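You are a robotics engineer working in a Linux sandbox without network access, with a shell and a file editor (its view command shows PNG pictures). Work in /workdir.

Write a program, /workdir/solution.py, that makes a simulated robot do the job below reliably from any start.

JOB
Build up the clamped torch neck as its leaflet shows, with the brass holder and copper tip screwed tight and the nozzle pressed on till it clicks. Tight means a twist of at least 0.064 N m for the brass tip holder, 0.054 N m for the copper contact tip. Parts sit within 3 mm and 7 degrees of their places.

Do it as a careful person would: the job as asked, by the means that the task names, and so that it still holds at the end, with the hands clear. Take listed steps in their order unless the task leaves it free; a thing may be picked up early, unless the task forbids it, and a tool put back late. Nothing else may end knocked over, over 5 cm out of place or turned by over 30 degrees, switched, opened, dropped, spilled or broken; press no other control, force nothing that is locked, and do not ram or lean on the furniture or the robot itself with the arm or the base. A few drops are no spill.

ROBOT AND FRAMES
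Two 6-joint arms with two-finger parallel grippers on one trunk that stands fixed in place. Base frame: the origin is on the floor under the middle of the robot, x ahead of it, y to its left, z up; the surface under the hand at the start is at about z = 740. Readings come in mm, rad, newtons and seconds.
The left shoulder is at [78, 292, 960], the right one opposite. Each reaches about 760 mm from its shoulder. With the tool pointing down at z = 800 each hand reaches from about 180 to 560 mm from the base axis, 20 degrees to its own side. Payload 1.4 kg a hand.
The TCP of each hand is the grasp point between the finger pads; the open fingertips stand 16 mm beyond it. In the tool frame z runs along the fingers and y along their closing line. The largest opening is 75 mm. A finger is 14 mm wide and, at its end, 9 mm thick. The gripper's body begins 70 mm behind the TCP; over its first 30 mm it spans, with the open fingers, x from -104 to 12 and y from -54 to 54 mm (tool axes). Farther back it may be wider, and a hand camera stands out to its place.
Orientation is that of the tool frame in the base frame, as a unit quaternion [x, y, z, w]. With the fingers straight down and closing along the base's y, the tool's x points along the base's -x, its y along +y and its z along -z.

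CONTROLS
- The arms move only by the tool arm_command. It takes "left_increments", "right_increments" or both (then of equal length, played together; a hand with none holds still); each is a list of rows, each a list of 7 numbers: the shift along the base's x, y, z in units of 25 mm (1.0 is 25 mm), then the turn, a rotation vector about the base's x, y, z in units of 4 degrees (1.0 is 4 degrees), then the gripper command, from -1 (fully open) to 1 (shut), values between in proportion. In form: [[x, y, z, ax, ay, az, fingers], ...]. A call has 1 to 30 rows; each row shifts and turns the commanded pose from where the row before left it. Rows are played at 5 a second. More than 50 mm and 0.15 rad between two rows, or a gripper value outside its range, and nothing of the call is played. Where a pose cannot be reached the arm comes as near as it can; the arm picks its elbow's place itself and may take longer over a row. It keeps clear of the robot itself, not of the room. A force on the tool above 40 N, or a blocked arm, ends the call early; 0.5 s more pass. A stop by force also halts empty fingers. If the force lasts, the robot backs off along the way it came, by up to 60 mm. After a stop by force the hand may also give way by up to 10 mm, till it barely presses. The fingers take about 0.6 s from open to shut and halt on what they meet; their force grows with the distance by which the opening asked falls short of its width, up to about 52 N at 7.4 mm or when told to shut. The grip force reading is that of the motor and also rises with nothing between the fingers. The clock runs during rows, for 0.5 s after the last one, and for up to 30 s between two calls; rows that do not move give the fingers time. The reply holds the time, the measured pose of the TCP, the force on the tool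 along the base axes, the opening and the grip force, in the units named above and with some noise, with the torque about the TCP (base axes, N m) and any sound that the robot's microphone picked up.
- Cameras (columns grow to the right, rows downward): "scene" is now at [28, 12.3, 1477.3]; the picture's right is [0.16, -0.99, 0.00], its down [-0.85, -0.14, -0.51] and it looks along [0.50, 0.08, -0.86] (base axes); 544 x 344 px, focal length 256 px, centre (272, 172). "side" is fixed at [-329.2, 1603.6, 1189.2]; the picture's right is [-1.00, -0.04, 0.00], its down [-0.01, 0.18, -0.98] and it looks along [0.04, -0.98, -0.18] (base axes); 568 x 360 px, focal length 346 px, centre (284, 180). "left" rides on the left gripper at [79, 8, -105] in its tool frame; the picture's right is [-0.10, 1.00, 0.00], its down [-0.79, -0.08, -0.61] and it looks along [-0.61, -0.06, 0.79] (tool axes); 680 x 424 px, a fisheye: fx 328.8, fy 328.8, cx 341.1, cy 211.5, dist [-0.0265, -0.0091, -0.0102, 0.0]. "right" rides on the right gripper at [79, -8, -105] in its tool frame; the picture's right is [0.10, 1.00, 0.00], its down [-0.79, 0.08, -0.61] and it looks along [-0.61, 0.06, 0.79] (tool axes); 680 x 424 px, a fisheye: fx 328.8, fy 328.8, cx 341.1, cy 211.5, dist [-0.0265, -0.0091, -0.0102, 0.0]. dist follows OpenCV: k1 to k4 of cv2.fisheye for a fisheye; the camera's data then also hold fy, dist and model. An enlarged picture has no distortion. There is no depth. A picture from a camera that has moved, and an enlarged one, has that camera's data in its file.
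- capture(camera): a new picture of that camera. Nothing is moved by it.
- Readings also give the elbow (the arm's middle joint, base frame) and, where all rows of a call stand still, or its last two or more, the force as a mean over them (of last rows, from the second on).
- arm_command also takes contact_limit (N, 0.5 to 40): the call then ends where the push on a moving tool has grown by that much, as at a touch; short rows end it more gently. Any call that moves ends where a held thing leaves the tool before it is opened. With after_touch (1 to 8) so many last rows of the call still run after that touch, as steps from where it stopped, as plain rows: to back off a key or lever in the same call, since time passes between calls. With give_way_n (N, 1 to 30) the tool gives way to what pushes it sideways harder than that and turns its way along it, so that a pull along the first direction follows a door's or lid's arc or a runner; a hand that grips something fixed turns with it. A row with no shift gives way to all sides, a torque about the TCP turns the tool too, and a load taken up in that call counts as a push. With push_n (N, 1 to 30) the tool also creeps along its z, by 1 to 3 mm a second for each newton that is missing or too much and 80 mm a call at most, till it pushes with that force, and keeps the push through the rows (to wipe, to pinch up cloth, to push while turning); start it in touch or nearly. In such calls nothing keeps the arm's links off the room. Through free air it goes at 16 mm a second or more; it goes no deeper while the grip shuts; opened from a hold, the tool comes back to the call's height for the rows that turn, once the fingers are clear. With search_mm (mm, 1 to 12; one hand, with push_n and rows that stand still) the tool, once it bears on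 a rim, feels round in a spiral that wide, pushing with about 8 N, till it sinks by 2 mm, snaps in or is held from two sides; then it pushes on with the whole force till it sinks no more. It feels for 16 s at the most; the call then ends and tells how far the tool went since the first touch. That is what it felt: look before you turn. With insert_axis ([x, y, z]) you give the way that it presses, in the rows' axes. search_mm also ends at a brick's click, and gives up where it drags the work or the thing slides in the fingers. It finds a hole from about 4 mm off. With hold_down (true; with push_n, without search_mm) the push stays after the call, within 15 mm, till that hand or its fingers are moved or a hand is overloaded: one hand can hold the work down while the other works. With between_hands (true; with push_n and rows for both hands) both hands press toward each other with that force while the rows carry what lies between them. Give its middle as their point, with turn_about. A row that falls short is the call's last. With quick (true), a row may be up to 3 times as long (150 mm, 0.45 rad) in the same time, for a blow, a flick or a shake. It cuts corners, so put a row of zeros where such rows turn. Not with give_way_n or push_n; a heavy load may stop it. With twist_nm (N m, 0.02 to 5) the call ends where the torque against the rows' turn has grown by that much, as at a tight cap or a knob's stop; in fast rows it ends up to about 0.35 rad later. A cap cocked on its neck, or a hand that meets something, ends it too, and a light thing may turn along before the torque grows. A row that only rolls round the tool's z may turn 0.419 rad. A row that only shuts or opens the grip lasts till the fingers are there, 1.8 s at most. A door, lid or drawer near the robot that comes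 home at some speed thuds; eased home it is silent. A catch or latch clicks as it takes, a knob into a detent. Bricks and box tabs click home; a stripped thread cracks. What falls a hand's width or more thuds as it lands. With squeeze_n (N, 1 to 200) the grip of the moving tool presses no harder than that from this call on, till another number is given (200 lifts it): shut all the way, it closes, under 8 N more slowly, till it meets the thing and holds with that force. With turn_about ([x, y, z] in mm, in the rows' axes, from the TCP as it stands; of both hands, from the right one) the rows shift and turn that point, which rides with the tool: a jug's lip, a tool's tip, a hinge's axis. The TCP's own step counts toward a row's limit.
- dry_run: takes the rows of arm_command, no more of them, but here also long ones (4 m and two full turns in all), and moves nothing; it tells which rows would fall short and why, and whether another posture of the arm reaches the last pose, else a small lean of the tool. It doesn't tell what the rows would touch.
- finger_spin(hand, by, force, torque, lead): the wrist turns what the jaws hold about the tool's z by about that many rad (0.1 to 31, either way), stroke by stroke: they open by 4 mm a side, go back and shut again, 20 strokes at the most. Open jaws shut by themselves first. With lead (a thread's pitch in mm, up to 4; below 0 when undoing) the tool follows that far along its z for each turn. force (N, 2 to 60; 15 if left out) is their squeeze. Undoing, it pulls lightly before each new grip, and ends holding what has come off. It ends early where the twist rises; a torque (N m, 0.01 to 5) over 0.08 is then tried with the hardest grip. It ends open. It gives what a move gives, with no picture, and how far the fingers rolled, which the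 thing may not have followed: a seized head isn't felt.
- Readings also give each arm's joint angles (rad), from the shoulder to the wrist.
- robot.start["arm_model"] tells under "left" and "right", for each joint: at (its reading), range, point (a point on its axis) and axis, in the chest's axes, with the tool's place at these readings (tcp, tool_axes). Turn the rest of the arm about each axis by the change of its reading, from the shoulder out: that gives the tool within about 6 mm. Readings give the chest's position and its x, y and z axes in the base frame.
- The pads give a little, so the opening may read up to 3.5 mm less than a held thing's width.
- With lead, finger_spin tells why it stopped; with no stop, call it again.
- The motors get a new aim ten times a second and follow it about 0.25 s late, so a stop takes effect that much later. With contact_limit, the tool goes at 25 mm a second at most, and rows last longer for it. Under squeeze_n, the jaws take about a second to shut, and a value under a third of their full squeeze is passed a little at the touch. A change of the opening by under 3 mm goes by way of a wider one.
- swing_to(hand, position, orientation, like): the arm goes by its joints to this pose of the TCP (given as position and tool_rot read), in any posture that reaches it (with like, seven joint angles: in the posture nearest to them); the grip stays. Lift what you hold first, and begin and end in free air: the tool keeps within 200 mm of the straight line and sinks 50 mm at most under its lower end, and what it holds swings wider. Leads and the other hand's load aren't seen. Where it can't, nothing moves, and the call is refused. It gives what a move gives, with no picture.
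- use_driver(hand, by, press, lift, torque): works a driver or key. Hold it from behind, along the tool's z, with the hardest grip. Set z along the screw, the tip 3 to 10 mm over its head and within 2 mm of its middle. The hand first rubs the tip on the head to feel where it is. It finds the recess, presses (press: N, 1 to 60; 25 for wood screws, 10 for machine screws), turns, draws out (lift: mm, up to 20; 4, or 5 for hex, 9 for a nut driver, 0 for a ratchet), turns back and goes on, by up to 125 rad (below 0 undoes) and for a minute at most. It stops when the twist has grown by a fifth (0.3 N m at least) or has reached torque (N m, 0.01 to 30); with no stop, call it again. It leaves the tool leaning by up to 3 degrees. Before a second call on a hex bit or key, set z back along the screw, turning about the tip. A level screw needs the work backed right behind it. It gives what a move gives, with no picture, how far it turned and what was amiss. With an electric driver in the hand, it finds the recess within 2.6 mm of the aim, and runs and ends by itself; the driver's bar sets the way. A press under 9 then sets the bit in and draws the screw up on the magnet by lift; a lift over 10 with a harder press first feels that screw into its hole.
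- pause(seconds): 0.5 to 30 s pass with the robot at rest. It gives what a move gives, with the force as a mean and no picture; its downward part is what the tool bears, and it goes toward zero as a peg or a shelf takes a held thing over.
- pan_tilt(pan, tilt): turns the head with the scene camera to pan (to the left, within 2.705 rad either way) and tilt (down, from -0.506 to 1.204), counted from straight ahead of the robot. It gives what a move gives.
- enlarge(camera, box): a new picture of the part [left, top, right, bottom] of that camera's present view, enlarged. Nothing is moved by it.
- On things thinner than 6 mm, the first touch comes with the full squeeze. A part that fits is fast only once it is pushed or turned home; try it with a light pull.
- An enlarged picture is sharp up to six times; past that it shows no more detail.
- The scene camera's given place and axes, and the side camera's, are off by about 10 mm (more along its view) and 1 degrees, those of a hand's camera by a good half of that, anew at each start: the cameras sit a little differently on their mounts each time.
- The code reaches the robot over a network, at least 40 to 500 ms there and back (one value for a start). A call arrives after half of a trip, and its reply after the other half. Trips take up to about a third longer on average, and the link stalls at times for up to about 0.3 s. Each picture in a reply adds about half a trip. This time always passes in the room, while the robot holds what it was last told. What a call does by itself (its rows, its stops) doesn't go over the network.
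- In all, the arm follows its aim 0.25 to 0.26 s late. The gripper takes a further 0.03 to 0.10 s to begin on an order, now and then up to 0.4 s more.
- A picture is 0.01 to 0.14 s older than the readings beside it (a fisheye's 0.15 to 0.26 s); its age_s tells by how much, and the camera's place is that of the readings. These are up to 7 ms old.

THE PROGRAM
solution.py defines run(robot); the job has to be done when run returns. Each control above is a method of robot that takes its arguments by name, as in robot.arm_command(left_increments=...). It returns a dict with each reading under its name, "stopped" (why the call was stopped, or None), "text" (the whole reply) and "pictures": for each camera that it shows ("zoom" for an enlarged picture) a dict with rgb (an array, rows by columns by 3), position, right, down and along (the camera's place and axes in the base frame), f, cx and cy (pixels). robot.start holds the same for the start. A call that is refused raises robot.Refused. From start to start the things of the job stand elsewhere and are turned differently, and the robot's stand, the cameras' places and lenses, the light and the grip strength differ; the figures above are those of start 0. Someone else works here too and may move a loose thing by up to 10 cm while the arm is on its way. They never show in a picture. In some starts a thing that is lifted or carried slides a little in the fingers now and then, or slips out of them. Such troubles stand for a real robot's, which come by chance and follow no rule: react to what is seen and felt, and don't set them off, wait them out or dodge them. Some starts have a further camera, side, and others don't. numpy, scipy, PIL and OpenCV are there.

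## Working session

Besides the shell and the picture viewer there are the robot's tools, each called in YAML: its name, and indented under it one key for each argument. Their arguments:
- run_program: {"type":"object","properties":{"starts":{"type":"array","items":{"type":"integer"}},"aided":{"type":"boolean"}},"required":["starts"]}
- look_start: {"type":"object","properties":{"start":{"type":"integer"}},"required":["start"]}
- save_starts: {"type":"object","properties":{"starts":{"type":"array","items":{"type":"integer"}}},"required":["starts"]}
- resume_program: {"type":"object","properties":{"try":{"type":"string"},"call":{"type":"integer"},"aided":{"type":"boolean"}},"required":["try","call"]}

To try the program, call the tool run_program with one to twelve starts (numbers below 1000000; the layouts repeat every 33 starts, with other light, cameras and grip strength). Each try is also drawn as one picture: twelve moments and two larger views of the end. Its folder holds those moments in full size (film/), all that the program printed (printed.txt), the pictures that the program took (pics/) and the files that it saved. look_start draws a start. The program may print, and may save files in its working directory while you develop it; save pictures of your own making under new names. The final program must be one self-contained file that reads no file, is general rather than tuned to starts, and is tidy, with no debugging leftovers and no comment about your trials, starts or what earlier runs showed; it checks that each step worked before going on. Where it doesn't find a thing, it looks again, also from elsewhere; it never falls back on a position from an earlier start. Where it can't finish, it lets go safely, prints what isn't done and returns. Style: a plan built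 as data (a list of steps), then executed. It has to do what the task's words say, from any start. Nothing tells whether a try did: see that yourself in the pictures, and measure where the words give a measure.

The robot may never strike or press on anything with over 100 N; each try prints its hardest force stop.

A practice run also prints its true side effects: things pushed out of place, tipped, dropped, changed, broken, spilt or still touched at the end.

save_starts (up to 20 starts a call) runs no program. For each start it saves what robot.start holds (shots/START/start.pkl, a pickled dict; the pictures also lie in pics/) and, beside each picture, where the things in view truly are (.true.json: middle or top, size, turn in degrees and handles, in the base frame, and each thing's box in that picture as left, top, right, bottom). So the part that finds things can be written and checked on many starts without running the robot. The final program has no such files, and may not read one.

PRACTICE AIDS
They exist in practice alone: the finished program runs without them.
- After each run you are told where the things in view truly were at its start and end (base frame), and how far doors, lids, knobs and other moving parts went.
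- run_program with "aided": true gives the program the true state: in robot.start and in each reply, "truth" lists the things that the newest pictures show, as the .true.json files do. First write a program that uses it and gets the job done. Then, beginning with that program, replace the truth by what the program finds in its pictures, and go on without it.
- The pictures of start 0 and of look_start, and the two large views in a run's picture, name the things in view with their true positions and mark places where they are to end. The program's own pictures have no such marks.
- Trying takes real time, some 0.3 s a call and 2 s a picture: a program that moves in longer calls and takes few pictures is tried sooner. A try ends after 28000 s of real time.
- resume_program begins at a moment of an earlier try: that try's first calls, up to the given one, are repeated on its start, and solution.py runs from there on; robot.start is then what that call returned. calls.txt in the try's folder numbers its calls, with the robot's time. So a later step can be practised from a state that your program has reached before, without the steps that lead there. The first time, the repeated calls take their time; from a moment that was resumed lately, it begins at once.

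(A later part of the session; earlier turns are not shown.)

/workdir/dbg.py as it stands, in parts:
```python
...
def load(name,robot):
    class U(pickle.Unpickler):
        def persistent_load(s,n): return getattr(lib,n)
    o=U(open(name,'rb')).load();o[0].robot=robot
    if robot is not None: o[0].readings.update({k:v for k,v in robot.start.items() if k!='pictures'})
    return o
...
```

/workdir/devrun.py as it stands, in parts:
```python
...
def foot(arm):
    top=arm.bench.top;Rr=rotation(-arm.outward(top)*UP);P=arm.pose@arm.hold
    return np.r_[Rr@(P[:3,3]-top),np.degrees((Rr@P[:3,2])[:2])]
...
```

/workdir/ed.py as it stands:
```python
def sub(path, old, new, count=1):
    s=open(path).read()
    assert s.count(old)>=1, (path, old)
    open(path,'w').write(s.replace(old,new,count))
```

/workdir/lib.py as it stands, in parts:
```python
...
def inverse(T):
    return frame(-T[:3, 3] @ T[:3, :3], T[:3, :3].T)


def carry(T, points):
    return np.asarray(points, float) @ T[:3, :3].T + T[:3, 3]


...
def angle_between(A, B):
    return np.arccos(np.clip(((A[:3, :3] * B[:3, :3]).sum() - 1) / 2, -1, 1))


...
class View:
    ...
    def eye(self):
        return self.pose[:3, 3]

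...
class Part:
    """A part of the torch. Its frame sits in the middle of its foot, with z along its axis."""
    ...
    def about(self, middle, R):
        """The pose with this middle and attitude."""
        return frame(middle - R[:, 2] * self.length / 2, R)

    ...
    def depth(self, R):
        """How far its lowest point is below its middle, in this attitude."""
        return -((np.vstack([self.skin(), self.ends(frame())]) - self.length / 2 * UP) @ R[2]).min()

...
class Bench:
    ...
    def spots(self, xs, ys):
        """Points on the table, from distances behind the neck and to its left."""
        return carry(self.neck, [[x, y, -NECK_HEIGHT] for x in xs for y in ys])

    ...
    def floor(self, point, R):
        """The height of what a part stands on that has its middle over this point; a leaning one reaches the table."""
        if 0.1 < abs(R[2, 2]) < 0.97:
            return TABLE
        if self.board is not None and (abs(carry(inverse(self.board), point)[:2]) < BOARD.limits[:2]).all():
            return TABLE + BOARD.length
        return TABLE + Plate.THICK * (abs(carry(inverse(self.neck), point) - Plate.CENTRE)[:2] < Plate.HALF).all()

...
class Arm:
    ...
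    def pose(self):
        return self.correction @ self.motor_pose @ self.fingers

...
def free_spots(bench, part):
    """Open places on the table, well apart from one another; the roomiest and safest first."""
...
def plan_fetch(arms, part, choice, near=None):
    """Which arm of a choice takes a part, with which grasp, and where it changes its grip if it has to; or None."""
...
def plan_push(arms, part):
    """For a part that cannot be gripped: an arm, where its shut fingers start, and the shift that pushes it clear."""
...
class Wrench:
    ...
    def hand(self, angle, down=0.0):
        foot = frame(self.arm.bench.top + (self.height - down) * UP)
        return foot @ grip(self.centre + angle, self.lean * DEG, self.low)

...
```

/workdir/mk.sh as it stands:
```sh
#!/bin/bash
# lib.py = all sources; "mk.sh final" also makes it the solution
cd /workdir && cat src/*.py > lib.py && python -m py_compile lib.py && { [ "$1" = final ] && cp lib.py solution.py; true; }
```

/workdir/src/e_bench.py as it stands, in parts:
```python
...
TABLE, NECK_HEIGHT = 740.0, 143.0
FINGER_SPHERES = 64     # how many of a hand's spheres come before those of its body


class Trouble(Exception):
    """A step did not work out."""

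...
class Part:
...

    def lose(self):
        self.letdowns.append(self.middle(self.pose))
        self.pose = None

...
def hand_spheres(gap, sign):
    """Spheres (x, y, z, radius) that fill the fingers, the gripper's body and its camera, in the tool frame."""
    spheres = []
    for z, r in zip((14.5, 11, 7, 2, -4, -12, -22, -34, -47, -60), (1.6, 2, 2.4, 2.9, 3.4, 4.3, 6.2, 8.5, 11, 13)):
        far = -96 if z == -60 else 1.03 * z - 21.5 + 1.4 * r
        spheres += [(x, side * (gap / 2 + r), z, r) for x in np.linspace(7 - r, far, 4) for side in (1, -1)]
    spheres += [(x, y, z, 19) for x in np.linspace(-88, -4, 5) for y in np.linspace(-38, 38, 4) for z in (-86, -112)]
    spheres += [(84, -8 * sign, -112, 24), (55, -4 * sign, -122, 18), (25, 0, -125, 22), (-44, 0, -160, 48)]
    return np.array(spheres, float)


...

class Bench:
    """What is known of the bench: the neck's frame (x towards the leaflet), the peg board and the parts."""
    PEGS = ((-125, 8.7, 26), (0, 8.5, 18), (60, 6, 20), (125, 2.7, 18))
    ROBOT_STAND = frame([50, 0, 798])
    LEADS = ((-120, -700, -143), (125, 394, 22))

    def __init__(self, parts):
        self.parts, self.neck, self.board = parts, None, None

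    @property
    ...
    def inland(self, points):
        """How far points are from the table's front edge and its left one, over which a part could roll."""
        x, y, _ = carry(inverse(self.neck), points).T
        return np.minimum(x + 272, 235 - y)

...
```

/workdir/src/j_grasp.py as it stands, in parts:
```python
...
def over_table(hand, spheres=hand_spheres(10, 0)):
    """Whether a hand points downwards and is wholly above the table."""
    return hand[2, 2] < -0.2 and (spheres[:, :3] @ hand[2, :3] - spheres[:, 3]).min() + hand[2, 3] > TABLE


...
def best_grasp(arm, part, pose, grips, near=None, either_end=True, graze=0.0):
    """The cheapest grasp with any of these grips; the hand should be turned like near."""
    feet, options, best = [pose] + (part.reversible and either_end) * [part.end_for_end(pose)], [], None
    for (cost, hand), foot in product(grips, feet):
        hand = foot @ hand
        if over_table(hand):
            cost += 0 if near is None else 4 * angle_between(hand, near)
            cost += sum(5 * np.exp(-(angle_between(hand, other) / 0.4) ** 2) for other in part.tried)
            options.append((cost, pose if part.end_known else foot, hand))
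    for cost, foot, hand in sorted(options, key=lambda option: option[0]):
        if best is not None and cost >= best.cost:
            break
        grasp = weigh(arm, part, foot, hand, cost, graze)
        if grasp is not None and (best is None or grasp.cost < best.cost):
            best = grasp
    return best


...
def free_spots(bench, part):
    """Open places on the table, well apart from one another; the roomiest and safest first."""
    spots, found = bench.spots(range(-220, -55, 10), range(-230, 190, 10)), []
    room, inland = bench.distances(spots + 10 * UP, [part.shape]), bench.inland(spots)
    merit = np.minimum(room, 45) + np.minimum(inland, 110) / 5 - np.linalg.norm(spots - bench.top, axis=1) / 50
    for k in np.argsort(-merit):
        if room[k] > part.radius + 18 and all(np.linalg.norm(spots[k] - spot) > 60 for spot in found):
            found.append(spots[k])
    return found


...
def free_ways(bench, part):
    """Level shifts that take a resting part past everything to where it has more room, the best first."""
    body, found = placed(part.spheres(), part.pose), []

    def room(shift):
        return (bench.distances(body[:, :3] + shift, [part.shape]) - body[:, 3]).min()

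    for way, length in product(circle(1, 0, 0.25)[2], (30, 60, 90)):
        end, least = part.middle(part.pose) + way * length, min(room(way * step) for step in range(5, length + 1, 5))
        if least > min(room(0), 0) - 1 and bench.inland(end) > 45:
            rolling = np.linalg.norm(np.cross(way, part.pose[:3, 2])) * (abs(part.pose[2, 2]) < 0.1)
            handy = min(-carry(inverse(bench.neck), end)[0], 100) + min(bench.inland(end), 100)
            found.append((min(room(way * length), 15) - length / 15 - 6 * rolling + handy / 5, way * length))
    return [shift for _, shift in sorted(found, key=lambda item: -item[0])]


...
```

```bash
cd /workdir; cat src/g_calibrate.py; cat dbg.py; cat devrun.py; cat stress.sol short.sol dev.sol; cat lg.sh
```

```text
# ---------------------------------------------------------------- what a hand's camera measures

SEEN = 0.58     # the share of a shape's edges that must show


def facing(point, yaw, lean, back):
    """A hand pose whose camera sees the point between the fingertips, this far beyond them."""
    R = leaning(yaw, lean)
    return frame(point - back * R @ unit([-79, 0, 105]), R)


def sight_neck(arm, with_plate=False):
    """Looks at the neck and learns from it; gives whether it was seen."""
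    bench, doubt = arm.bench, spread(30, 4)
    if arm.sightings:
        slopes = arm.chain.slopes(arm.q, bench.top)
        doubt = 4 * slopes @ arm.uncertainty @ slopes.T + spread(1.2, 0.4)
    radius, arm.shift = min(60.0, 3 + 1.5 * np.sqrt(np.diag(doubt)[:3].max())), np.zeros(3)
    close, bare = arm.look(carry(bench.neck, [[0, 0, 8], [0, 0, -38]]), radius + 14, neck=False), bench.stack(shown=1)
    fit = locate(close, bench.stack() if radius > 10 else bare, bench.neck, doubt, radius)
    if radius > 10:
        fit = Fit([(close, bare)], bench.neck, doubt, fit.pose)
    if fit.score < SEEN:
        return False
    if with_plate:
        wide = arm.look(carry(fit.pose, Plate.CENTRE + [[0, 95, 0], [0, -95, 0]]), 50, neck=False)
        top = fit.pose[:3, 3]
        turns = [turned(fit.pose, angle * DEG, top) for angle in range(-8, 9, 2)]
        starts = [frame(top, swing(moved[:3, :3] @ Plate.CENTRE, carry(moved, Plate.CENTRE) - top) @ moved[:3, :3])
                  for _, moved in candidates(wide, PLATE, turns, 14)[:3]]
        both = [Fit([(close, bare), (wide, PLATE)], bench.neck, doubt, start) for start in starts]
        fit = max([fit] + both, key=lambda found: (found is not fit and found.score > 0.7) + found.score)
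    arm.learn(close, fit)
    return True


def face(arm, point, turn, lean, back, margin=24.0):
    """Brings the hand to where its camera sees a point, or further back if need be; gives whether it could."""
    spheres = hand_spheres(arm.opening, arm.chain.sign)
    for more in (0, 25, 50, 90, 140, 200):
        pose = facing(point, arm.outward(point) + turn * DEG, lean * DEG, back + more)
        if arm.reach(pose) > 0.08 and arm.bench.clearance(placed(spheres, pose)) > 25 and arm.crowding(pose) < CROWDED:
            with suppress(NoWay):
                arm.travel(pose, margin)
                return True
    return False


def calibrate(arm):
    """Learns an arm's errors from looks at the neck, first from afar and then from the postures of the work."""
    top, fingers_seen, arm.opening = arm.bench.top, False, 40.0
    for look in ((0, 15, 130), (35, 10, 110), (-35, 10, 110), (0, 30, 80), (20, 25, 170), (-20, 25, 170)):
        if len(arm.sightings) < 4 and face(arm, top, *look, 24 if arm.sightings else 60):
            sight_neck(arm, with_plate=True)
    if len(arm.sightings) < 2:
        raise Trouble(f"the {arm.side} hand's camera does not find the neck")
    for look in ((30, 40, 30), (-30, 40, 30), (-55, 55, 30), (0, 50, 30), (55, 55, 30)):
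        if face(arm, top + 45 * UP, *look):
            sight_neck(arm)
            fingers_seen = fingers_seen or arm.find_fingers()
    if not fingers_seen:
        raise Trouble(f"the {arm.side} hand's camera does not find its own fingers")
    arm.calibrated = True


def see_part(arm, part, pose, radius, tilt=1.2):
    """Fits a part that is within radius of a pose; if it looks odd, it may also be well tilted from there."""
    view = arm.look(part.ends(pose), radius + part.radius + 3)
    yaw = tilt if abs(pose[2, 2]) > 0.97 and part.shape is not HOLDER else 10
    fit = locate(view, part.shape, pose, spread(0.5 * radius, [tilt, tilt, yaw]), radius, part.spins())
    if fit.score < 0.75:
        tilts = [rotation(10 * DEG * axis) @ R for axis in circle(1, 0, 1)[2][::4] for R in part.spins()]
        other = locate(view, part.shape, pose, spread(radius, 10), radius + 4, tilts + part.spins())
        fit = other if other.score > fit.score + 0.1 else fit
    return fit


def see_tumbled(arm, part, radius):
    """Fits a part that may rest in any attitude."""
    middle, reach = part.middle(part.pose), radius + part.length / 2
    view = arm.look(middle[None], reach + part.radius + 3)
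    fits = [locate(view, part.shape, frame(middle), spread(radius, doubt), reach, part.attitudes(tilt))
            for tilt, doubt in ((0, [1.2, 1.2, 10]), (90, [3, 3, 10]), (40, 12))]
    return max(fits, key=lambda found: found.score)


def see_hold(arm):
    """Measures how the held part lies between the fingers; gives whether it was seen."""
    fit = see_part(arm, arm.load, arm.pose @ arm.hold, 3, 2.5)
    for slid in np.arange(0, arm.load.length / 2 + 5, 20):
        if fit.score < 0.7:
            other = see_part(arm, arm.load, raised(arm.pose @ arm.hold, -slid), 12, 8)
            fit = other if other.score > fit.score + 0.1 or fit.score < SEEN else fit
    if fit.score >= SEEN:
        arm.hold = inverse(arm.pose) @ fit.pose
    return fit.score >= SEEN


def measure_hold(arm):
    if not arm.holds(arm.load):
        raise Trouble(f"the {arm.load.name} is not between the fingers")
    if not see_hold(arm):
        raise Trouble(f"the {arm.load.name} cannot be made out between the fingers")


def sight_loose(arm, part, radius):
    """Looks at a loose part and lines the hand's frame up with it."""
    leaning_over = 0.1 < abs(part.pose[2, 2]) < 0.97
    fit = see_part(arm, part, part.pose, radius, 5 if leaning_over else 1.2)
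    if fit.score < 0.7 and not part.end_known:
        fit = max(fit, see_tumbled(arm, part, radius), key=lambda found: found.score - 0.12 * (found is not fit))
    if fit.score < SEEN + 0.1 * (abs(fit.pose[:3, 2] @ part.pose[:3, 2]) < 0.85):
        part.lose()
        raise Trouble(f"the {part.name} is not where it was")
    middle, R = part.middle(part.pose), part.level(fit.pose[:3, :3])
    if middle[2] < TABLE + 70:
        middle[2] = arm.bench.floor(middle, R) + part.depth(R)
    arm.shift = arm.shift + middle - part.middle(fit.pose)
    part.pose = part.about(middle, R)


def seek_on_neck(arm, part):
    """Looks whether a lost part has stayed on the neck, in its place or caught on top."""
    for turn in (0, 35):
        if face(arm, arm.bench.top + (part.mouth + 5) * UP, turn, 40, 90):
            sight_neck(arm)
            fits = [see_part(arm, part, frame(arm.bench.top + height * UP), 9) for height in (part.loose, part.mouth)]
            fit = max(fits, key=lambda found: found.score)
            if fit.score > 0.7:
                part.pose, part.mounted = fit.pose, in_place(part, fit.pose, arm.bench.top)
                return True
    return False


def in_place(part, pose, top):
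    offset = pose[:3, 3] - top
    return np.hypot(*offset[:2]) < 3 and offset[2] < part.loose + 4 and tilt_of(pose) < 10 * DEG


def centred(part, pose, eye, top):
    """The pose upright on the neck's axis that lies on the same line of sight."""
    sight = part.middle(pose) - eye
    height = eye[2] + sight[2] * ((top - eye)[:2] @ sight[:2]) / (sight[:2] @ sight[:2])
    return spun(heading(pose[:3, 0]), [*top[:2], height - part.length / 2])


def sight_mounted(arm, part):
    """Looks at a part on the neck, from other sides too if need be; gives the height of its foot over the neck."""
    for turn in (None, 0, 35, -35):
        if turn is not None:
            arm.withdraw(backed(arm.aim, 25))
            face(arm, part.middle(part.pose), turn, 40, 70)
        if sight_neck(arm):
            fit = see_part(arm, part, part.pose, 4)
            if fit.score > SEEN and in_place(part, fit.pose, arm.bench.top):
                part.pose = centred(part, fit.pose, arm.camera[:3, 3], arm.bench.top)
                return part.pose[2, 3] - arm.bench.top[2]
    part.pose, part.mounted = None, False
    raise Trouble(f"the {part.name} is not on the neck")
from lib import *
from PIL import Image
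import pickle
np.set_printoptions(precision=2,suppress=True,linewidth=170)
def draw(view,items,zoom=1,crop=None,flip=True,gamma=0.75):
    im=cv2.resize(view.rgb,None,fx=zoom,fy=zoom,interpolation=cv2.INTER_CUBIC)
    im=(255*(im/255.)**gamma).astype(np.uint8);pts=[]
    for shape,pose in items:
        _,px,n=view.outline(shape,pose,0.6)
        if not len(px): continue
        d,w=[x[:,0] for x in view.edges_near(px,n,1.5)];pts.append(px)
        for uv,r,ww in zip(px,d,w):
            u,v=np.round((uv+.5)*zoom-.5).astype(int)
            cv2.circle(im,(int(u),int(v)),1 if zoom>1 else 0,(0,255,0) if abs(r)<1.2 and ww>.3 else (255,0,255),-1)
    if crop and pts:
        p=np.vstack(pts);c=((p.min(0)+p.max(0))/2*zoom).astype(int);w,h=crop
        im=np.pad(im,((h,h),(w,w),(0,0)))[c[1]+h-h//2:c[1]+h+h//2,c[0]+w-w//2:c[0]+w+w//2]
    return im[::-1,::-1] if flip else im
def sheet(ims,cols,path='/workdir/v/a.png'):
    h=max(i.shape[0] for i in ims);w=max(i.shape[1] for i in ims);rows=-(-len(ims)//cols)
    W=np.zeros((rows*h,cols*w,3),np.uint8)
    for k,i in enumerate(ims): W[k//cols*h:k//cols*h+i.shape[0],k%cols*w:k%cols*w+i.shape[1]]=i
    Image.fromarray(W).save(path)
import lib,os,copy
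NAMES={'ring':'insulator ring','holder':'brass tip holder','diffuser':'gas diffuser','tip':'copper contact tip','nozzle':'conical nozzle'}
mkparts=torch_parts
def truth(link,name):
    return next((t for t in link.readings.get('truth',[]) if name in t['name']),None)
def from_truth(link,bench):
    for p in bench.parts:
        t=truth(link,p.name)
        if t and not p.mounted: p.pose=frame([*t['centre'][:2],t['foot_top_z'][0]],rotation(UP*t['yaw']*DEG))
    t=truth(link,'blue peg board')
    if t: bench.board=frame([*t['centre'][:2],740],rotation(UP*t['yaw']*DEG))
def save(name,link,*objs):
    r=link.robot;link.robot=None
    ids={id(getattr(lib,n)):n for n in('NECK','RING','HOLDER','DIFFUSER','TIP','NOZZLE')}
    class P(pickle.Pickler):
        def persistent_id(s,o): return ids.get(id(o))
    P(open(name,'wb')).dump((link,)+objs);link.robot=r

def load(name,robot):
    class U(pickle.Unpickler):
        def persistent_load(s,n): return getattr(lib,n)
    o=U(open(name,'rb')).load();o[0].robot=robot
    if robot is not None: o[0].readings.update({k:v for k,v in robot.start.items() if k!='pictures'})
    return o
def show(T): return f"{T[:3,3]} z{np.degrees(T[:2,2])} yaw {np.degrees(heading(T[:3,0])):.1f}"
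def dd(a,b): return difference(a,b)*[1,1,1,57.3,57.3,57.3]
import json,glob
def picfile(path):
    p=json.load(open(path[:-4]+'.json'));p['rgb']=np.asarray(Image.open(path).convert('RGB'));return p
NECKS={0:(558,-25,0),1:(558,75,0),2:(558,75,0),3:(558,-25,0),5:(558,175,0),6:(508,25,0),8:(518,-59,-45),9:(518,-59,-45),10:(508,25,0),11:(589,-59,-45),12:(518,-59,-45),13:(483,-307,-45),14:(589,-59,-45),15:(508,75,0),16:(412,448,45),17:(558,25,0),18:(508,125,0),19:(589,-59,-45)}
def surveys(which=None):
    for n in which or NECKS:
        pics,T=pickle.load(open(sorted(glob.glob(f'/workdir/runs/03[012]_start{n}/survey.pkl'))[-1],'rb'))
        yield n,[View(*p,shrink=2) for p in pics],T
def callpic(run,call):
    calls=[l.split() for l in open(f'/workdir/runs/{run}/calls.txt') if l[0].isdigit()]
    k=sum(c[-1] in('capture','enlarge') for c in calls if int(c[0])<=call)
    fs=[f for f in sorted(glob.glob(f'/workdir/runs/{run}/pics/*.png'),key=lambda f:int(os.path.basename(f).split('_')[0])) if not os.path.basename(f).startswith('000')]
    return picfile(fs[k-1])
def replay(job,run,first):
    """Makes the link hand out the recorded pictures from this call on."""
    n=[first-1];calls={int(l.split()[0]):l.split()[-1] for l in open(f'/workdir/runs/{run}/calls.txt') if l[0].isdigit()}
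    def call(control,**k):
        n[0]+=1
        while calls[n[0]]!=control: n[0]+=1
        p=callpic(run,n[0]) if control in('capture','enlarge') else None
        return {'pictures':{'scene':p,'zoom':p},'text':'','stopped':None}
    job.link.call=call
def near(view,shape,pose,half=38,zoom=4):
    c=np.round(view.project(carry(pose,[0,0,10]))).astype(int);x0,y0=np.maximum(c-half,0)
    v=View({'rgb':np.ascontiguousarray(view.rgb[y0:y0+2*half,x0:x0+2*half]),'f':view.f,'cx':view.centre[0]+.5-x0,'cy':view.centre[1]+.5-y0},view.pose,view.blockers)
    return draw(v,[(shape,pose)],zoom,None,False)
"""Development wrapper: logs what lib does. solution.py = 'from devrun import *'."""
from dbg import *
import sys,lib,time,builtins,traceback
IMS=[];S={'n':0,'job':None,'t0':time.time()}
LOG=open('log.txt','w') if os.getcwd()!='/workdir' else None
def log(*a):
    j=S['job'];print('[%d %.0fs]'%(S['n'],j.link.readings['time'] if j else 0),*a,file=LOG,flush=True)
def both(*a): builtins.print(*a);log(*a)
lib.print=lambda *a:(log if str(a[0]).startswith('Done') else both)(*a)
def wrap(owner,name,after=None,before=None):
    f=getattr(owner,name)
    def g(*a,**k):
        if before: before(*a,**k)
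        r=f(*a,**k)
        if after: after(r,*a,**k)
        return r
    setattr(owner,name,g)
def tr(part):
    t=truth(S['job'].link,part.name);return t and (t['centre'],t['yaw'],t['tilt'],t['foot_top_z'])
def keep(tag,view,items):
    im=np.ascontiguousarray(draw(view,items));im=cv2.resize(im,None,fx=.5,fy=.5,interpolation=cv2.INTER_AREA)
    cv2.putText(im,'%d %s'%(S['n'],tag),(2,12),0,.4,(255,255,0));os.makedirs('ims',exist_ok=True);Image.fromarray(im).save('ims/%04d.png'%S['n'])
def counted(self,control,**k):
    S['n']+=1
wrap(lib.Link,'call',before=counted,after=lambda r,self,control,**k:[log('  !!',control,l) for l in r['text'].split('\n') if l.startswith(('heard','stopped')) or 'fall short' in l or 'out of reach' in l])
wrap(lib.Arm,'look',lambda v,*a,**k:S.update(view=v))
wrap(lib.Arm,'learn',before=lambda arm,v,f:(log('  neck',arm.side[0],dd(f.pose,arm.bench.neck),'%.2f'%f.score,f.count),keep('neck %.2f'%f.score,v,[(arm.bench.stack(1),f.pose)])))
wrap(lib,'sight_neck',lambda r,arm,*a,**k:r or (log('  NECK NOT SEEN'),keep('NO neck',S['view'],[(NECK,arm.bench.neck)])))
wrap(lib.Arm,'find_fingers',lambda r,arm:(log('  fingers',r,dd(arm.fingers,frame())),keep('fingers',S['view'],[(Fingers(arm.gap),S['view'].pose@inverse(arm.mount)@arm.fingers)])))
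wrap(lib,'see_part',lambda f,arm,part,pose,*a:(log('  see',part.name,'held' if arm.load else 'on' if part.mounted else 'loose',dd(f.pose,pose),'%.2f'%f.score,f.count,'| rel',f.pose[:3,3]-arm.bench.top,'gap',arm.gap,tr(part)),keep('%s %.2f'%(part.name[-6:],f.score),S['view'],[(part.shape,f.pose)])))
def desc(arm,g,part):
    h=inverse(g.foot)@g.hand;lean=np.degrees(np.arctan2(-h[2,0],-h[2,2]));tips=carry(h,FINGERTIP)
    return f"{arm.side[0]} c{g.cost:.0f} l{lean:.0f} lo{tips[:,2].min():.0f} o{g.opening-2*part.radius:.0f} p{purchase(part,h):.0f} {show(g.hand)}"
wrap(lib,'plan_fetch',lambda r,arms,part,*a:log(' plan',part.name,r and desc(r[0],r[1],part),r and r[2] and 'RELAY '+show(r[2].foot),'at',carry(inverse(arms[0].bench.neck),part.middle(part.pose)).round()))
wrap(lib,'plan_push',lambda r,arms,part:both(' plan PUSH',part.name,r[0].side,show(r[1]),r[2]))
def foot(arm):
    top=arm.bench.top;Rr=rotation(-arm.outward(top)*UP);P=arm.pose@arm.hold
    return np.r_[Rr@(P[:3,3]-top),np.degrees((Rr@P[:3,2])[:2])]
wrap(lib.Arm,'follow',lambda r,arm,poses,*a,**k:arm.load and np.linalg.norm(foot(arm)[:2])<15 and log('   foot',foot(arm),'miss',dd(arm.pose,poses[-1])[:3],'F',arm.read('force')))
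wrap(lib.Arm,'shut',lambda r,arm,sq:S.get('w') or log('  shut gap',arm.gap,arm.read('grasp_force'),'miss',dd(arm.pose,arm.aim)[:3],'F',arm.read('force')))
wrap(lib.Arm,'settle',lambda r,arm,goal,*a:log('  settled',dd(arm.pose,goal)[:3],'F',arm.read('force')))
wrap(lib.Arm,'touch_down',lambda r,arm,goal,*a:log('  touched',dd(arm.pose,goal)[:3],'F',arm.read('force')))
wrap(lib.Arm,'travel',lambda r,arm,*a:log('  travel',arm.side[0],arm.q,'shift',arm.shift))
wrap(lib.Job,'look_over',lambda r,job,*a:[log(' found',p.name,p.pose is not None and (p.middle(p.pose),round(tilt_of(p.pose)/DEG)),tr(p)) for p in job.bench.parts if not p.mounted])
wrap(lib.Finder,'find',lambda r,F,part,*a:log('  merit',part.name,'%.2f'%r[0]))
wrap(lib.Wrench,'stroke',lambda r,w,start,*a,**k:(S.update(w=0),log('  stroke %.0f..%.0f'%(start/DEG,w.angle/DEG),np.array(r[0]),r[1],np.array(S['g']),'miss',S['m'])),lambda *a,**k:S.update(w=1,g=[]))
wrap(lib.Wrench,'turn',lambda r,w,*a,**k:S.get('w') and (S['g'].append(w.arm.gap),S.update(m=dd(w.arm.pose,w.arm.aim)[:3])))
wrap(lib.Arm,'push',lambda r,arm,pose,f:log('  push',-f[2],'z %.1f'%(arm.pose[2,3]-arm.bench.top[2]),dd(arm.pose,pose),'F',arm.read('force')))
wrap(lib.Wrench,'__init__',lambda r,w,*a,**k:log(' wrench lean',w.lean))
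wrap(lib.Job,'__init__',lambda r,job,robot:S.update(job=job))
def snapshot(job,*step):
    k=[tuple(s[1:]) for s in lib.PLAN].index(step) if step in [tuple(s[1:]) for s in lib.PLAN] else 99
    r,w=job.link.robot,getattr(job.head,'wide',None);job.link.robot=job.head.wide=None
    ids={id(getattr(lib,n)):n for n in('NECK','RING','HOLDER','DIFFUSER','TIP','NOZZLE')}
    class P(pickle.Pickler):
        def persistent_id(s,o): return ids.get(id(o))
    P(open('step%d.pkl'%k,'wb')).dump((job.link,job,S['n']));job.link.robot,job.head.wide=r,w
    log('STEP',k,'real %.0f'%(time.time()-S['t0']))
wrap(lib.Job,'attempt',before=snapshot)
_play=lib.Arm.play
def play(arm,aims,*a,**k):
    if arm.load is not None and arm.load.name in S.get('drop',[]) and len(aims)>9:
        S['drop'].remove(arm.load.name);rng=np.random.default_rng(int(arm.link.readings['time']*10))
        _play(arm,aims[:rng.integers(1,len(aims)-2)]);o=arm.opening;arm.opening=arm.gap+6
        log('DROP',arm.load.name,carry(inverse(arm.bench.neck),arm.pose[:3,3])+143*UP)
        _play(arm,[arm.asked]*4);arm.opening=o;_play(arm,[arm.asked]*4)
        S['force']=S.get('pushes');raise Trouble('test drop')
    return _play(arm,aims,*a,**k)
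lib.Arm.play=play
_pf=lib.plan_fetch
def pf(arms,part,*a):
    if S.get('force') and part.lifted: S['force']=False;return None
    return _pf(arms,part,*a)
lib.plan_fetch=pf
class Abort(Exception): pass
def shown(*a):
    S['lost']=S.get('lost',0)+('nowhere' in a[0] or 'neither' in a[0])+1.5*('no good grip' in a[0])
    if S['lost']>=3:
        both(*a);snapshot(S['job']);raise Abort()
    if sys.exc_info()[0] not in (None,Trouble): log(traceback.format_exc())
    (log if str(a[0]).startswith('Done') or 'test drop' in a[0] else both)(*a)
lib.print=shown
def run(robot,resume=None,steps=None,drop=(),pushes=False):
    S['pushes']=pushes
    S['drop']=[NAMES[n].replace('conical ','') for n in drop]
    if resume:
        link,job,S['n']=load(resume,robot);S['job']=job
        for a in job.arms: a.steady,a.random=False,np.random.default_rng(0)
        for p,new in zip(job.bench.parts,torch_parts()): p.way,p.low,p.letdowns=new.way,new.low,getattr(p,'letdowns',[])
    else: job=lib.Job(robot)
    try:
        for k in steps or range(len(lib.PLAN)):
            if not job.attempt(*lib.PLAN[k][1:]):
                both('NOT DONE',lib.PLAN[k][0]);job.attempt(lib.Job.let_go);return
        both('ALL DONE real %.0f s, %d calls'%(time.time()-S['t0'],S['n']))
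    except Abort: both('ABORTED')
    except Exception: both(traceback.format_exc())
import sys,os; sys.path.insert(0,'/workdir')
import devrun
def run(robot):
    n=int(os.getcwd().split('start')[-1])
    devrun.run(robot,drop=[['ring','tip'],['holder','nozzle'],['diffuser','nozzle']][n%3] if n!=31 else [],pushes=n%2==0 )
import sys,os; sys.path.insert(0,'/workdir')
import devrun
def run(robot):
    n=int(os.getcwd().split('start')[-1])
    devrun.run(robot,steps=[0,1,2] if n==146 else [0,1,2,3])
import sys; sys.path.insert(0,'/workdir')
import devrun
def run(robot): devrun.run(robot)
#!/bin/bash
# lg.sh START [from to] [grep pattern]: part of the last log of that start (or of the run folder given)
f=/workdir/runs/$1/log.txt; [ -f $f ] || f=$(ls /workdir/runs/*_start$1/log.txt | tail -1)
awk -v a=${2:-0} -v b=${3:-99999} '{n=substr($1,2)+0} n>=a&&n<=b' $f | grep -v 'so far' | grep -E "${4:-.}" | sed -E 's/ +/ /g; s/\[ /[/g; s/ \]/]/g; s/\.0([],])/\1/g; s/insulator |brass tip |copper contact |gas //' | cut -c1-${W:-170}
```

```bash
cd /workdir; cp -r src old/src_v2final; cat ed.py
python t10.py > /tmp/t10_old.txt 2>&1 &
python t21.py 5 50 any,board > /tmp/t21_old.txt 2>&1; wait; cat /tmp/t10_old.txt; cat /tmp/t21_old.txt
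```

```text
def sub(path, old, new, count=1):
    s=open(path).read()
    assert s.count(old)>=1, (path, old)
    open(path,'w').write(s.replace(old,new,count))
0 r D564 | r c1 l45 lo1 o14 p8  | r c0 l45 lo9 o14 p11  | r c0 l45 lo4 o14 p14  | r c0 l45 lo11 o14 p10  | r c0 l45 lo16 o14 p29  4.0s
1 l D544 | l c1 l45 lo1 o14 p8  | l c0 l45 lo9 o14 p11  | l c0 l45 lo4 o14 p14  | l c0 l45 lo11 o14 p10  | l c0 l45 lo16 o14 p29  4.3s
2 l D554 | l c1 l45 lo1 o14 p8  | l c0 l45 lo9 o14 p11  | l c1 l45 lo4 o14 p14  | l c0 l45 lo11 o14 p10  | l c0 l45 lo16 o14 p29  4.5s
3 r D567 | r c1 l45 lo1 o10 p8  | r c5 l45 lo16 o14 p7  | r c0 l45 lo4 o14 p14  | r c0 l45 lo11 o14 p10  | r c1 l45 lo16 o14 p29  8.6s
5 l D516 | l c1 l45 lo1 o14 p8  | l c0 l45 lo9 o14 p11  | l c0 l45 lo4 o14 p14  | l c0 l45 lo11 o14 p10  | l c0 l45 lo16 o14 p29  2.7s
6 l D546 | l c5 l60 lo1 o14 p8  | l c0 l45 lo9 o14 p11  | l c2 l38 lo5 o14 p13  | l c0 l45 lo11 o14 p10  | l c0 l45 lo16 o14 p29  3.2s
8 r D519 | r c16 l60 lo1 o10 p5  | r c4 l45 lo12 o14 p8  | r c7 l68 lo4 o14 p14  | r c0 l45 lo11 o14 p10  | r c0 l45 lo16 o14 p29  6.1s
9 r D527 | r c1 l45 lo1 o14 p8  | r c0 l45 lo9 o14 p11  | r c4 l45 lo4 o14 p14  | r c0 l45 lo11 o14 p10  | r c0 l45 lo16 o14 p29  4.0s
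10 l D521 | l c1 l45 lo1 o14 p8  | l c0 l45 lo9 o14 p11  | l c0 l45 lo4 o14 p14  | l c0 l45 lo11 o14 p10  | l c0 l45 lo16 o14 p29  4.1s
11 r D578 | l c2 l45 lo1 o14 p8  | r c0 l45 lo9 o14 p11  | r c0 l45 lo4 o14 p14  | r c5 l52 lo14 o14 p10  | r c0 l45 lo16 o14 p29  3.8s
12 r D513 | r c6 l38 lo1 o14 p8  | r c5 l105 lo9 o10 p10 RELAY [ 314.02 -160.5   746.  ] z[57.3  0. ] yaw 0.0 | r c3 l45 lo11 o14 p10  | r c0 l45 lo11 o14 p10  | r c0 l45 lo16 o14 p29  8.0s
13 r D428 | r c3 l38 lo1 o14 p8  | r c0 l45 lo9 o14 p11  | r c0 l45 lo4 o14 p14  | r c1 l45 lo12 o14 p12  | r c0 l45 lo16 o14 p29  3.4s
14 r D587 | l c4 l45 lo1 o14 p8  | r c0 l45 lo9 o14 p11  | r c0 l45 lo4 o14 p14  | r c3 l45 lo11 o14 p10  | r c0 l45 lo16 o14 p29  4.8s
15 l D498 | l c1 l45 lo1 o14 p8  | l c0 l45 lo9 o14 p11  | l c0 l45 lo4 o14 p14  | l c0 l45 lo11 o14 p10  | l c0 l45 lo16 o14 p29  3.0s
16 l D377 | l c5 l30 lo1 o14 p7  | l c0 l45 lo9 o14 p11  | l c0 l45 lo4 o14 p14  | l c3 l-30 lo14 o10 p9 RELAY [312.85 445.11 740.  ] z[0. 0.] yaw 90.0 | l c0 l45 lo16 o14 p29  11.1s
17 l D571 | l c6 l45 lo1 o14 p8  | l c1 l45 lo12 o10 p8  | l c0 l45 lo4 o14 p14  | l c0 l45 lo11 o14 p10  | l c0 l45 lo16 o14 p29  3.7s
18 l D500 | l c1 l45 lo1 o14 p8  | l c9 l68 lo9 o10 p15  | l c0 l45 lo4 o14 p14  | l c0 l45 lo11 o14 p10  | l c0 l45 lo16 o14 p29  4.4s
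19 r D573 | r c1 l45 lo1 o14 p8  | r c1 l38 lo9 o10 p11  | r c0 l45 lo4 o14 p14  | r c0 l45 lo11 o14 p10  | r c0 l45 lo16 o14 p29  4.6s
PUSH+ [-59.81   4.78   0.  ] [675.26  22.89 758.81] z[ 26.85 -30.34] yaw 76.8
3 L19 any ct tip [ -6. 133.] tilt 90 PUSH+ 14s
PUSH+ [-36.5  -82.27   0.  ] [520.52 -76.19 762.71] z[ 15.55 -37.41] yaw -157.4
10 L11 any r ring [-28. -94.] tilt 90 PUSH+ 19s
28 L12 board ct tip [-201.  -41.] tilt 90 NONE 13s
PUSH+ [-57.89 -68.91   0.  ] [559.24  87.8  762.71] z[ 36.37 -17.84] yaw -116.1
31 L1 any holder [ -8. -23.] tilt 90 PUSH+ 25s
PUSH- [ 0.51 30.   -0.  ] [461.08  84.85 758.81] z[29.48 27.79] yaw -82.0
46 L19 board holder [-185.   46.] tilt 90 PUSH- 23s
('any', 'r ring') {'direct': 3, 'PUSH+': 1, 'relay': 1}
('any', 'holder') {'ends': 2, 'relay': 2, 'PUSH+': 1}
('any', 'ffuser') {'direct': 5}
('any', 'ct tip') {'PUSH+': 1, 'direct': 1, 'relay': 3}
('any', 'nozzle') {'direct': 4, 'relay': 1}
('board', 'r ring') {'direct': 3, 'relay': 1, 'ends': 1}
('board', 'holder') {'ends': 4, 'PUSH-': 1}
('board', 'ffuser') {'ends': 5}
('board', 'ct tip') {'ends': 4, 'NONE': 1}
('board', 'nozzle') {'direct': 4, 'relay': 1}
```

```bash
cd /workdir; python - <<'E'
from ed import sub
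f='src/e_bench.py'
sub(f,'''    spheres = []
    for z, r in zip((14.5, 11, 7, 2, -4, -12, -22, -34, -47, -60), (1.6, 2, 2.4, 2.9, 3.4, 4.3, 6.2, 8.5, 11, 13)):
        far = -96 if z == -60 else 1.03 * z - 21.5 + 1.4 * r
''','''    spheres = []
    for z, r, far in FINGER_ROWS:
''')
sub(f,'''FINGER_SPHERES = 64     # how many of a hand's spheres come before those of its body
''','''FINGER_SPHERES = 64     # how many of a hand's spheres come before those of its body
# A finger as rows of spheres: the row's z in the tool frame, their radius, and the x of the last one
FINGER_ROWS = ((14.5, 1.6, -4.3), (11, 2, -7.4), (7, 2.4, -20), (2, 2.9, -30), (-4, 3.4, -30), (-12, 4.3, -30),
               (-22, 6.2, -35.5), (-34, 8.5, -44.6), (-47, 11, -54.5), (-60, 13, -96))
''')
sub(f,'''class Bench:
''','''def remoteness(points):
    """How far points lie beyond the stretch in which the nearer arm works with ease."""
    x, y, _ = np.transpose(points)
    return np.maximum(np.hypot(x - 60, abs(y) - 300) - 520, 0)


class Bench:
''')
f='src/j_grasp.py'
sub(f,'''    merit = np.minimum(room, 45) + np.minimum(inland, 110) / 5 - np.linalg.norm(spots - bench.top, axis=1) / 50
''','''    merit = np.minimum(room, 45) + np.minimum(inland, 110) / 5 - np.linalg.norm(spots - bench.top, axis=1) / 50
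    merit -= remoteness(spots) / 4
''')
sub(f,'''            handy = min(-carry(inverse(bench.neck), end)[0], 100) + min(bench.inland(end), 100)
''','''            handy = min(-carry(inverse(bench.neck), end)[0], 100) + min(bench.inland(end), 100) - 2 * remoteness(end)
''')
sub(f,'''        if over_table(hand):
            cost += 0 if near''','''        if over_table(hand) and part.tries(hand) < 2:
            cost += 0 if near''')
sub(f,'''    part.lose()
    raise Trouble(f"the {part.name} can be neither''','''    part.lose()
    part.tried.clear()
    raise Trouble(f"the {part.name} can be neither''')
sub('src/e_bench.py','''    def lose(self):''','''    def tries(self, hand):
        """How often it has been fetched with much the same hand pose."""
        return sum(math.dist(hand[:3, 3], other[:3, 3]) < 25 and angle_between(hand, other) < 0.3
                   for other in self.tried)

    def lose(self):''')
E
./mk.sh; python t10.py > /tmp/t10_new.txt 2>&1 &
python t21.py 5 50 any,board > /tmp/t21_new.txt 2>&1; wait; diff <(cut -d' ' -f1-45 /tmp/t10_old.txt | sed -E 's/[0-9.]+s$//') <(cut -d' ' -f1-45 /tmp/t10_new.txt| sed -E 's/[0-9.]+s$//'); cat /tmp/t21_new.txt
```

```text
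15,17c15,17
< 16 l D377 | l c5 l30 lo1 o14 p7  | l c0 l45 lo9 o14 p11  | l c0 l45 lo4 o14 p14  | l c3 l-30 lo14 o10 p9 RELAY [312.85 445.11 740.  ] z[0. 0.] yaw 90.0 |
< 17 l D571 | l c6 l45 lo1 o14 p8  | l c1 l45 lo12 o10 p8  | l c0 l45 lo4 o14 p14  | l c0 l45 lo11 o14 p10  | l c0 l45 lo16 o14 p29  
< 18 l D500 | l c1 l45 lo1 o14 p8  | l c9 l68 lo9 o10 p15  | l c0 l45 lo4 o14 p14  | l c0 l45 lo11 o14 p10  | l c0 l45 lo16 o14 p29  
---
> 16 l D377 | l c5 l30 lo1 o14 p7  | l c0 l45 lo9 o14 p11  | l c0 l45 lo4 o14 p14  | l c8 l-30 lo18 o14 p5 RELAY [312.85 445.11 740.  ] z[0. 0.] yaw 105.0 |
> 17 l D571 | l c6 l45 lo1 o14 p8  | l c1 l45 lo12 o10 p8  | l c0 l45 lo4 o10 p14  | l c0 l45 lo11 o14 p10  | l c0 l45 lo16 o14 p29  
> 18 l D500 | l c1 l45 lo1 o14 p8  | l c9 l68 lo9 o14 p12  | l c0 l45 lo4 o14 p14  | l c0 l45 lo11 o14 p10  | l c0 l45 lo16 o14 p29  
PUSH+ [-59.81   4.78   0.  ] [675.26  22.89 758.81] z[ 26.85 -30.34] yaw 76.8
3 L19 any ct tip [ -6. 133.] tilt 90 PUSH+ 11s
PUSH+ [-36.5  -82.27   0.  ] [520.52 -76.19 762.71] z[ 15.55 -37.41] yaw -157.4
10 L11 any r ring [-28. -94.] tilt 90 PUSH+ 27s
28 L12 board ct tip [-201.  -41.] tilt 90 NONE 8s
PUSH+ [-55.95 -21.67   0.  ] [567.28  80.7  760.58] z[ 29.45 -36.54] yaw -141.1
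31 L1 any holder [ -8. -23.] tilt 90 PUSH+ 23s
36 L3 board holder [ -49. -139.] tilt 90 NONE 11s
PUSH- [ 0.51 30.   -0.  ] [461.08  84.85 758.81] z[29.48 27.79] yaw -82.0
46 L19 board holder [-185.   46.] tilt 90 PUSH- 23s
('any', 'r ring') {'direct': 3, 'PUSH+': 1, 'relay': 1}
('any', 'holder') {'ends': 2, 'relay': 2, 'PUSH+': 1}
('any', 'ffuser') {'direct': 5}
('any', 'ct tip') {'PUSH+': 1, 'direct': 1, 'relay': 3}
('any', 'nozzle') {'direct': 4, 'relay': 1}
('board', 'r ring') {'direct': 3, 'relay': 1, 'ends': 1}
('board', 'holder') {'ends': 3, 'NONE': 1, 'PUSH-': 1}
('board', 'ffuser') {'ends': 5}
('board', 'ct tip') {'ends': 4, 'NONE': 1}
('board', 'nozzle') {'direct': 4, 'relay': 1}
```

```bash
cd /workdir; cat > t34.py <<'E'
"""Follows the planner through pushes for a part at given neck-frame spots."""
from dbg import *
import sys,time
link,job,n=load(sys.argv[1],None);b=job.bench;part=b.parts[int(sys.argv[2])]
for p in b.parts: p.letdowns=[];p.tried=[]
for a in job.arms: a.shift=np.zeros(3)
part.mounted=False
print('spots',[(carry(inverse(b.neck),s)[:2].round().tolist(),round(float(remoteness(s)))) for s in free_spots(b,part)][:6])
for x,y in eval(sys.argv[3]):
    m=carry(b.neck,[x,y,0]);R=np.eye(3)
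    for k in range(4):
        m[2]=b.floor(m,R)+part.depth(R);part.pose=part.about(m,R);t=time.time()
        r=plan_fetch(job.arms,part,job.arms)
        print((x,y),m.round(),round(float(remoteness(m)+520)),r and (r[0].side,round(r[1].cost),r[2] and carry(inverse(b.neck),r[2].foot[:3,3]).round()),'%.0fs'%(time.time()-t),flush=True)
        if r: break
        try: arm,start,shift=plan_push(job.arms,part)
        except Trouble as e: print(e);break
        m=m+shift
E
python t34.py runs/050_start14/step3.pkl 0 "[(-10,130),(36,90),(-60,110)]" & python t34.py runs/050_start14/step3.pkl 0 "[(20,150),(0,60),(-100,20)]" > /tmp/o; wait; cat /tmp/o
```

```text
spots [([-70.0, -200.0], 0), ([-130.0, -230.0], 0), ([-80.0, -120.0], 0), ([-80.0, -20.0], 23), ([-210.0, 180.0], 0), ([-80.0, 40.0], 48)]
(-10, 130) [674.  49. 746.] 663 None 9s
(-10, 130) [590.  16. 746.] 602 ('left', 11, array([ -70., -200., -143.])) 4s
(36, 90) [680. -11. 746.] 684 None 5s
(36, 90) [652. -22. 746.] 654 None 7s
(36, 90) [661. -51. 746.] 651 None 9s
the insulator ring can be neither gripped nor pushed clear
(-60, 110) [624.  70. 746.] 609 ('left', 3, array([ -70., -200., -143.])) 4s
spots [([-70.0, -200.0], 0), ([-130.0, -230.0], 0), ([-80.0, -120.0], 0), ([-80.0, -20.0], 23), ([-210.0, 180.0], 0), ([-80.0, 40.0], 48)]
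(20, 150) [710.  43. 746.] 699 None 7s
(20, 150) [652. -26. 746.] 652 None 7s
(20, 150) [681. -34. 746.] 676 None 7s
the insulator ring can be neither gripped nor pushed clear
(0, 60) [633.  -8. 746.] 643 None 10s
(0, 60) [649.  17. 746.] 653 None 10s
(0, 60) [621.   6. 746.] 633 None 10s
(0, 60) [640.  63. 746.] 626 ('left', 8, array([ -70., -200., -143.])) 4s
(-100, 20) [533.  32. 746.] 543 ('right', 10, None) 2s
```

```bash
cd /workdir; python - <<'E'
from dbg import *
class L: pass
B=load('benches.pkl',None)[1]
for n,b in B.items():
    print(n,[round(float(np.hypot(p.pose[0,3]-60,abs(p.pose[1,3])-300))) for p in b.parts],carry(inverse(b.neck),b.parts[0].pose[:3,3])[:2].round())
E
grep -l "not where it was" runs/0[45]*/printed.txt | while read f; do echo $f $(grep -c "not where it was" $f) $(grep "not where it was" $f | head -1); done
```

```text
0 [404, 356, 468, 355, 457] [-149.  119.]
1 [428, 314, 348, 326, 475] [-154.  -34.]
2 [399, 284, 473, 502, 425] [-236.  -68.]
3 [339, 328, 487, 520, 385] [-211.  -91.]
5 [443, 445, 451, 318, 504] [-65.  50.]
6 [347, 300, 457, 288, 359] [-151. -173.]
8 [416, 308, 551, 363, 413] [-165.    3.]
9 [381, 310, 388, 370, 558] [-131. -121.]
10 [330, 280, 442, 320, 400] [-124.  184.]
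11 [484, 533, 402, 355, 397] [-211.  146.]
12 [587, 461, 360, 351, 479] [-27. 113.]
13 [253, 472, 487, 309, 384] [ -57. -259.]
14 [519, 446, 502, 386, 356] [-204.  186.]
15 [365, 458, 394, 387, 471] [-235.  -80.]
16 [199, 144, 327, 297, 298] [-226.  -14.]
17 [463, 388, 449, 309, 346] [ -51. -205.]
18 [305, 426, 397, 433, 325] [-163.  143.]
19 [406, 428, 549, 491, 375] [-219.  -97.]
runs/041_start14/printed.txt 1 Trouble: the insulator ring is not where it was.
runs/041_start7/printed.txt 1 Trouble: the insulator ring is not where it was.
runs/043_start5/printed.txt 1 Trouble: the insulator ring is not where it was.
runs/044_start41/printed.txt 1 Trouble: the gas diffuser is not where it was.
runs/044_start43/printed.txt 1 Trouble: the insulator ring is not where it was.
runs/046_start36/printed.txt 1 Trouble: the gas diffuser is not where it was.
runs/047_start36/printed.txt 1 Trouble: the gas diffuser is not where it was.
runs/048_start31/printed.txt 1 Trouble: the nozzle is not where it was.
runs/050_start2/printed.txt 3 Trouble: the nozzle is not where it was.
runs/051_start111/printed.txt 1 Trouble: the brass tip holder is not where it was.
runs/051_start115/printed.txt 1 Trouble: the insulator ring is not where it was.
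runs/051_start138/printed.txt 1 Trouble: the insulator ring is not where it was.
runs/051_start146/printed.txt 1 Trouble: the insulator ring is not where it was.
```

```bash
cd /workdir; cp dev.sol solution.py
```

```text
(no output)
```

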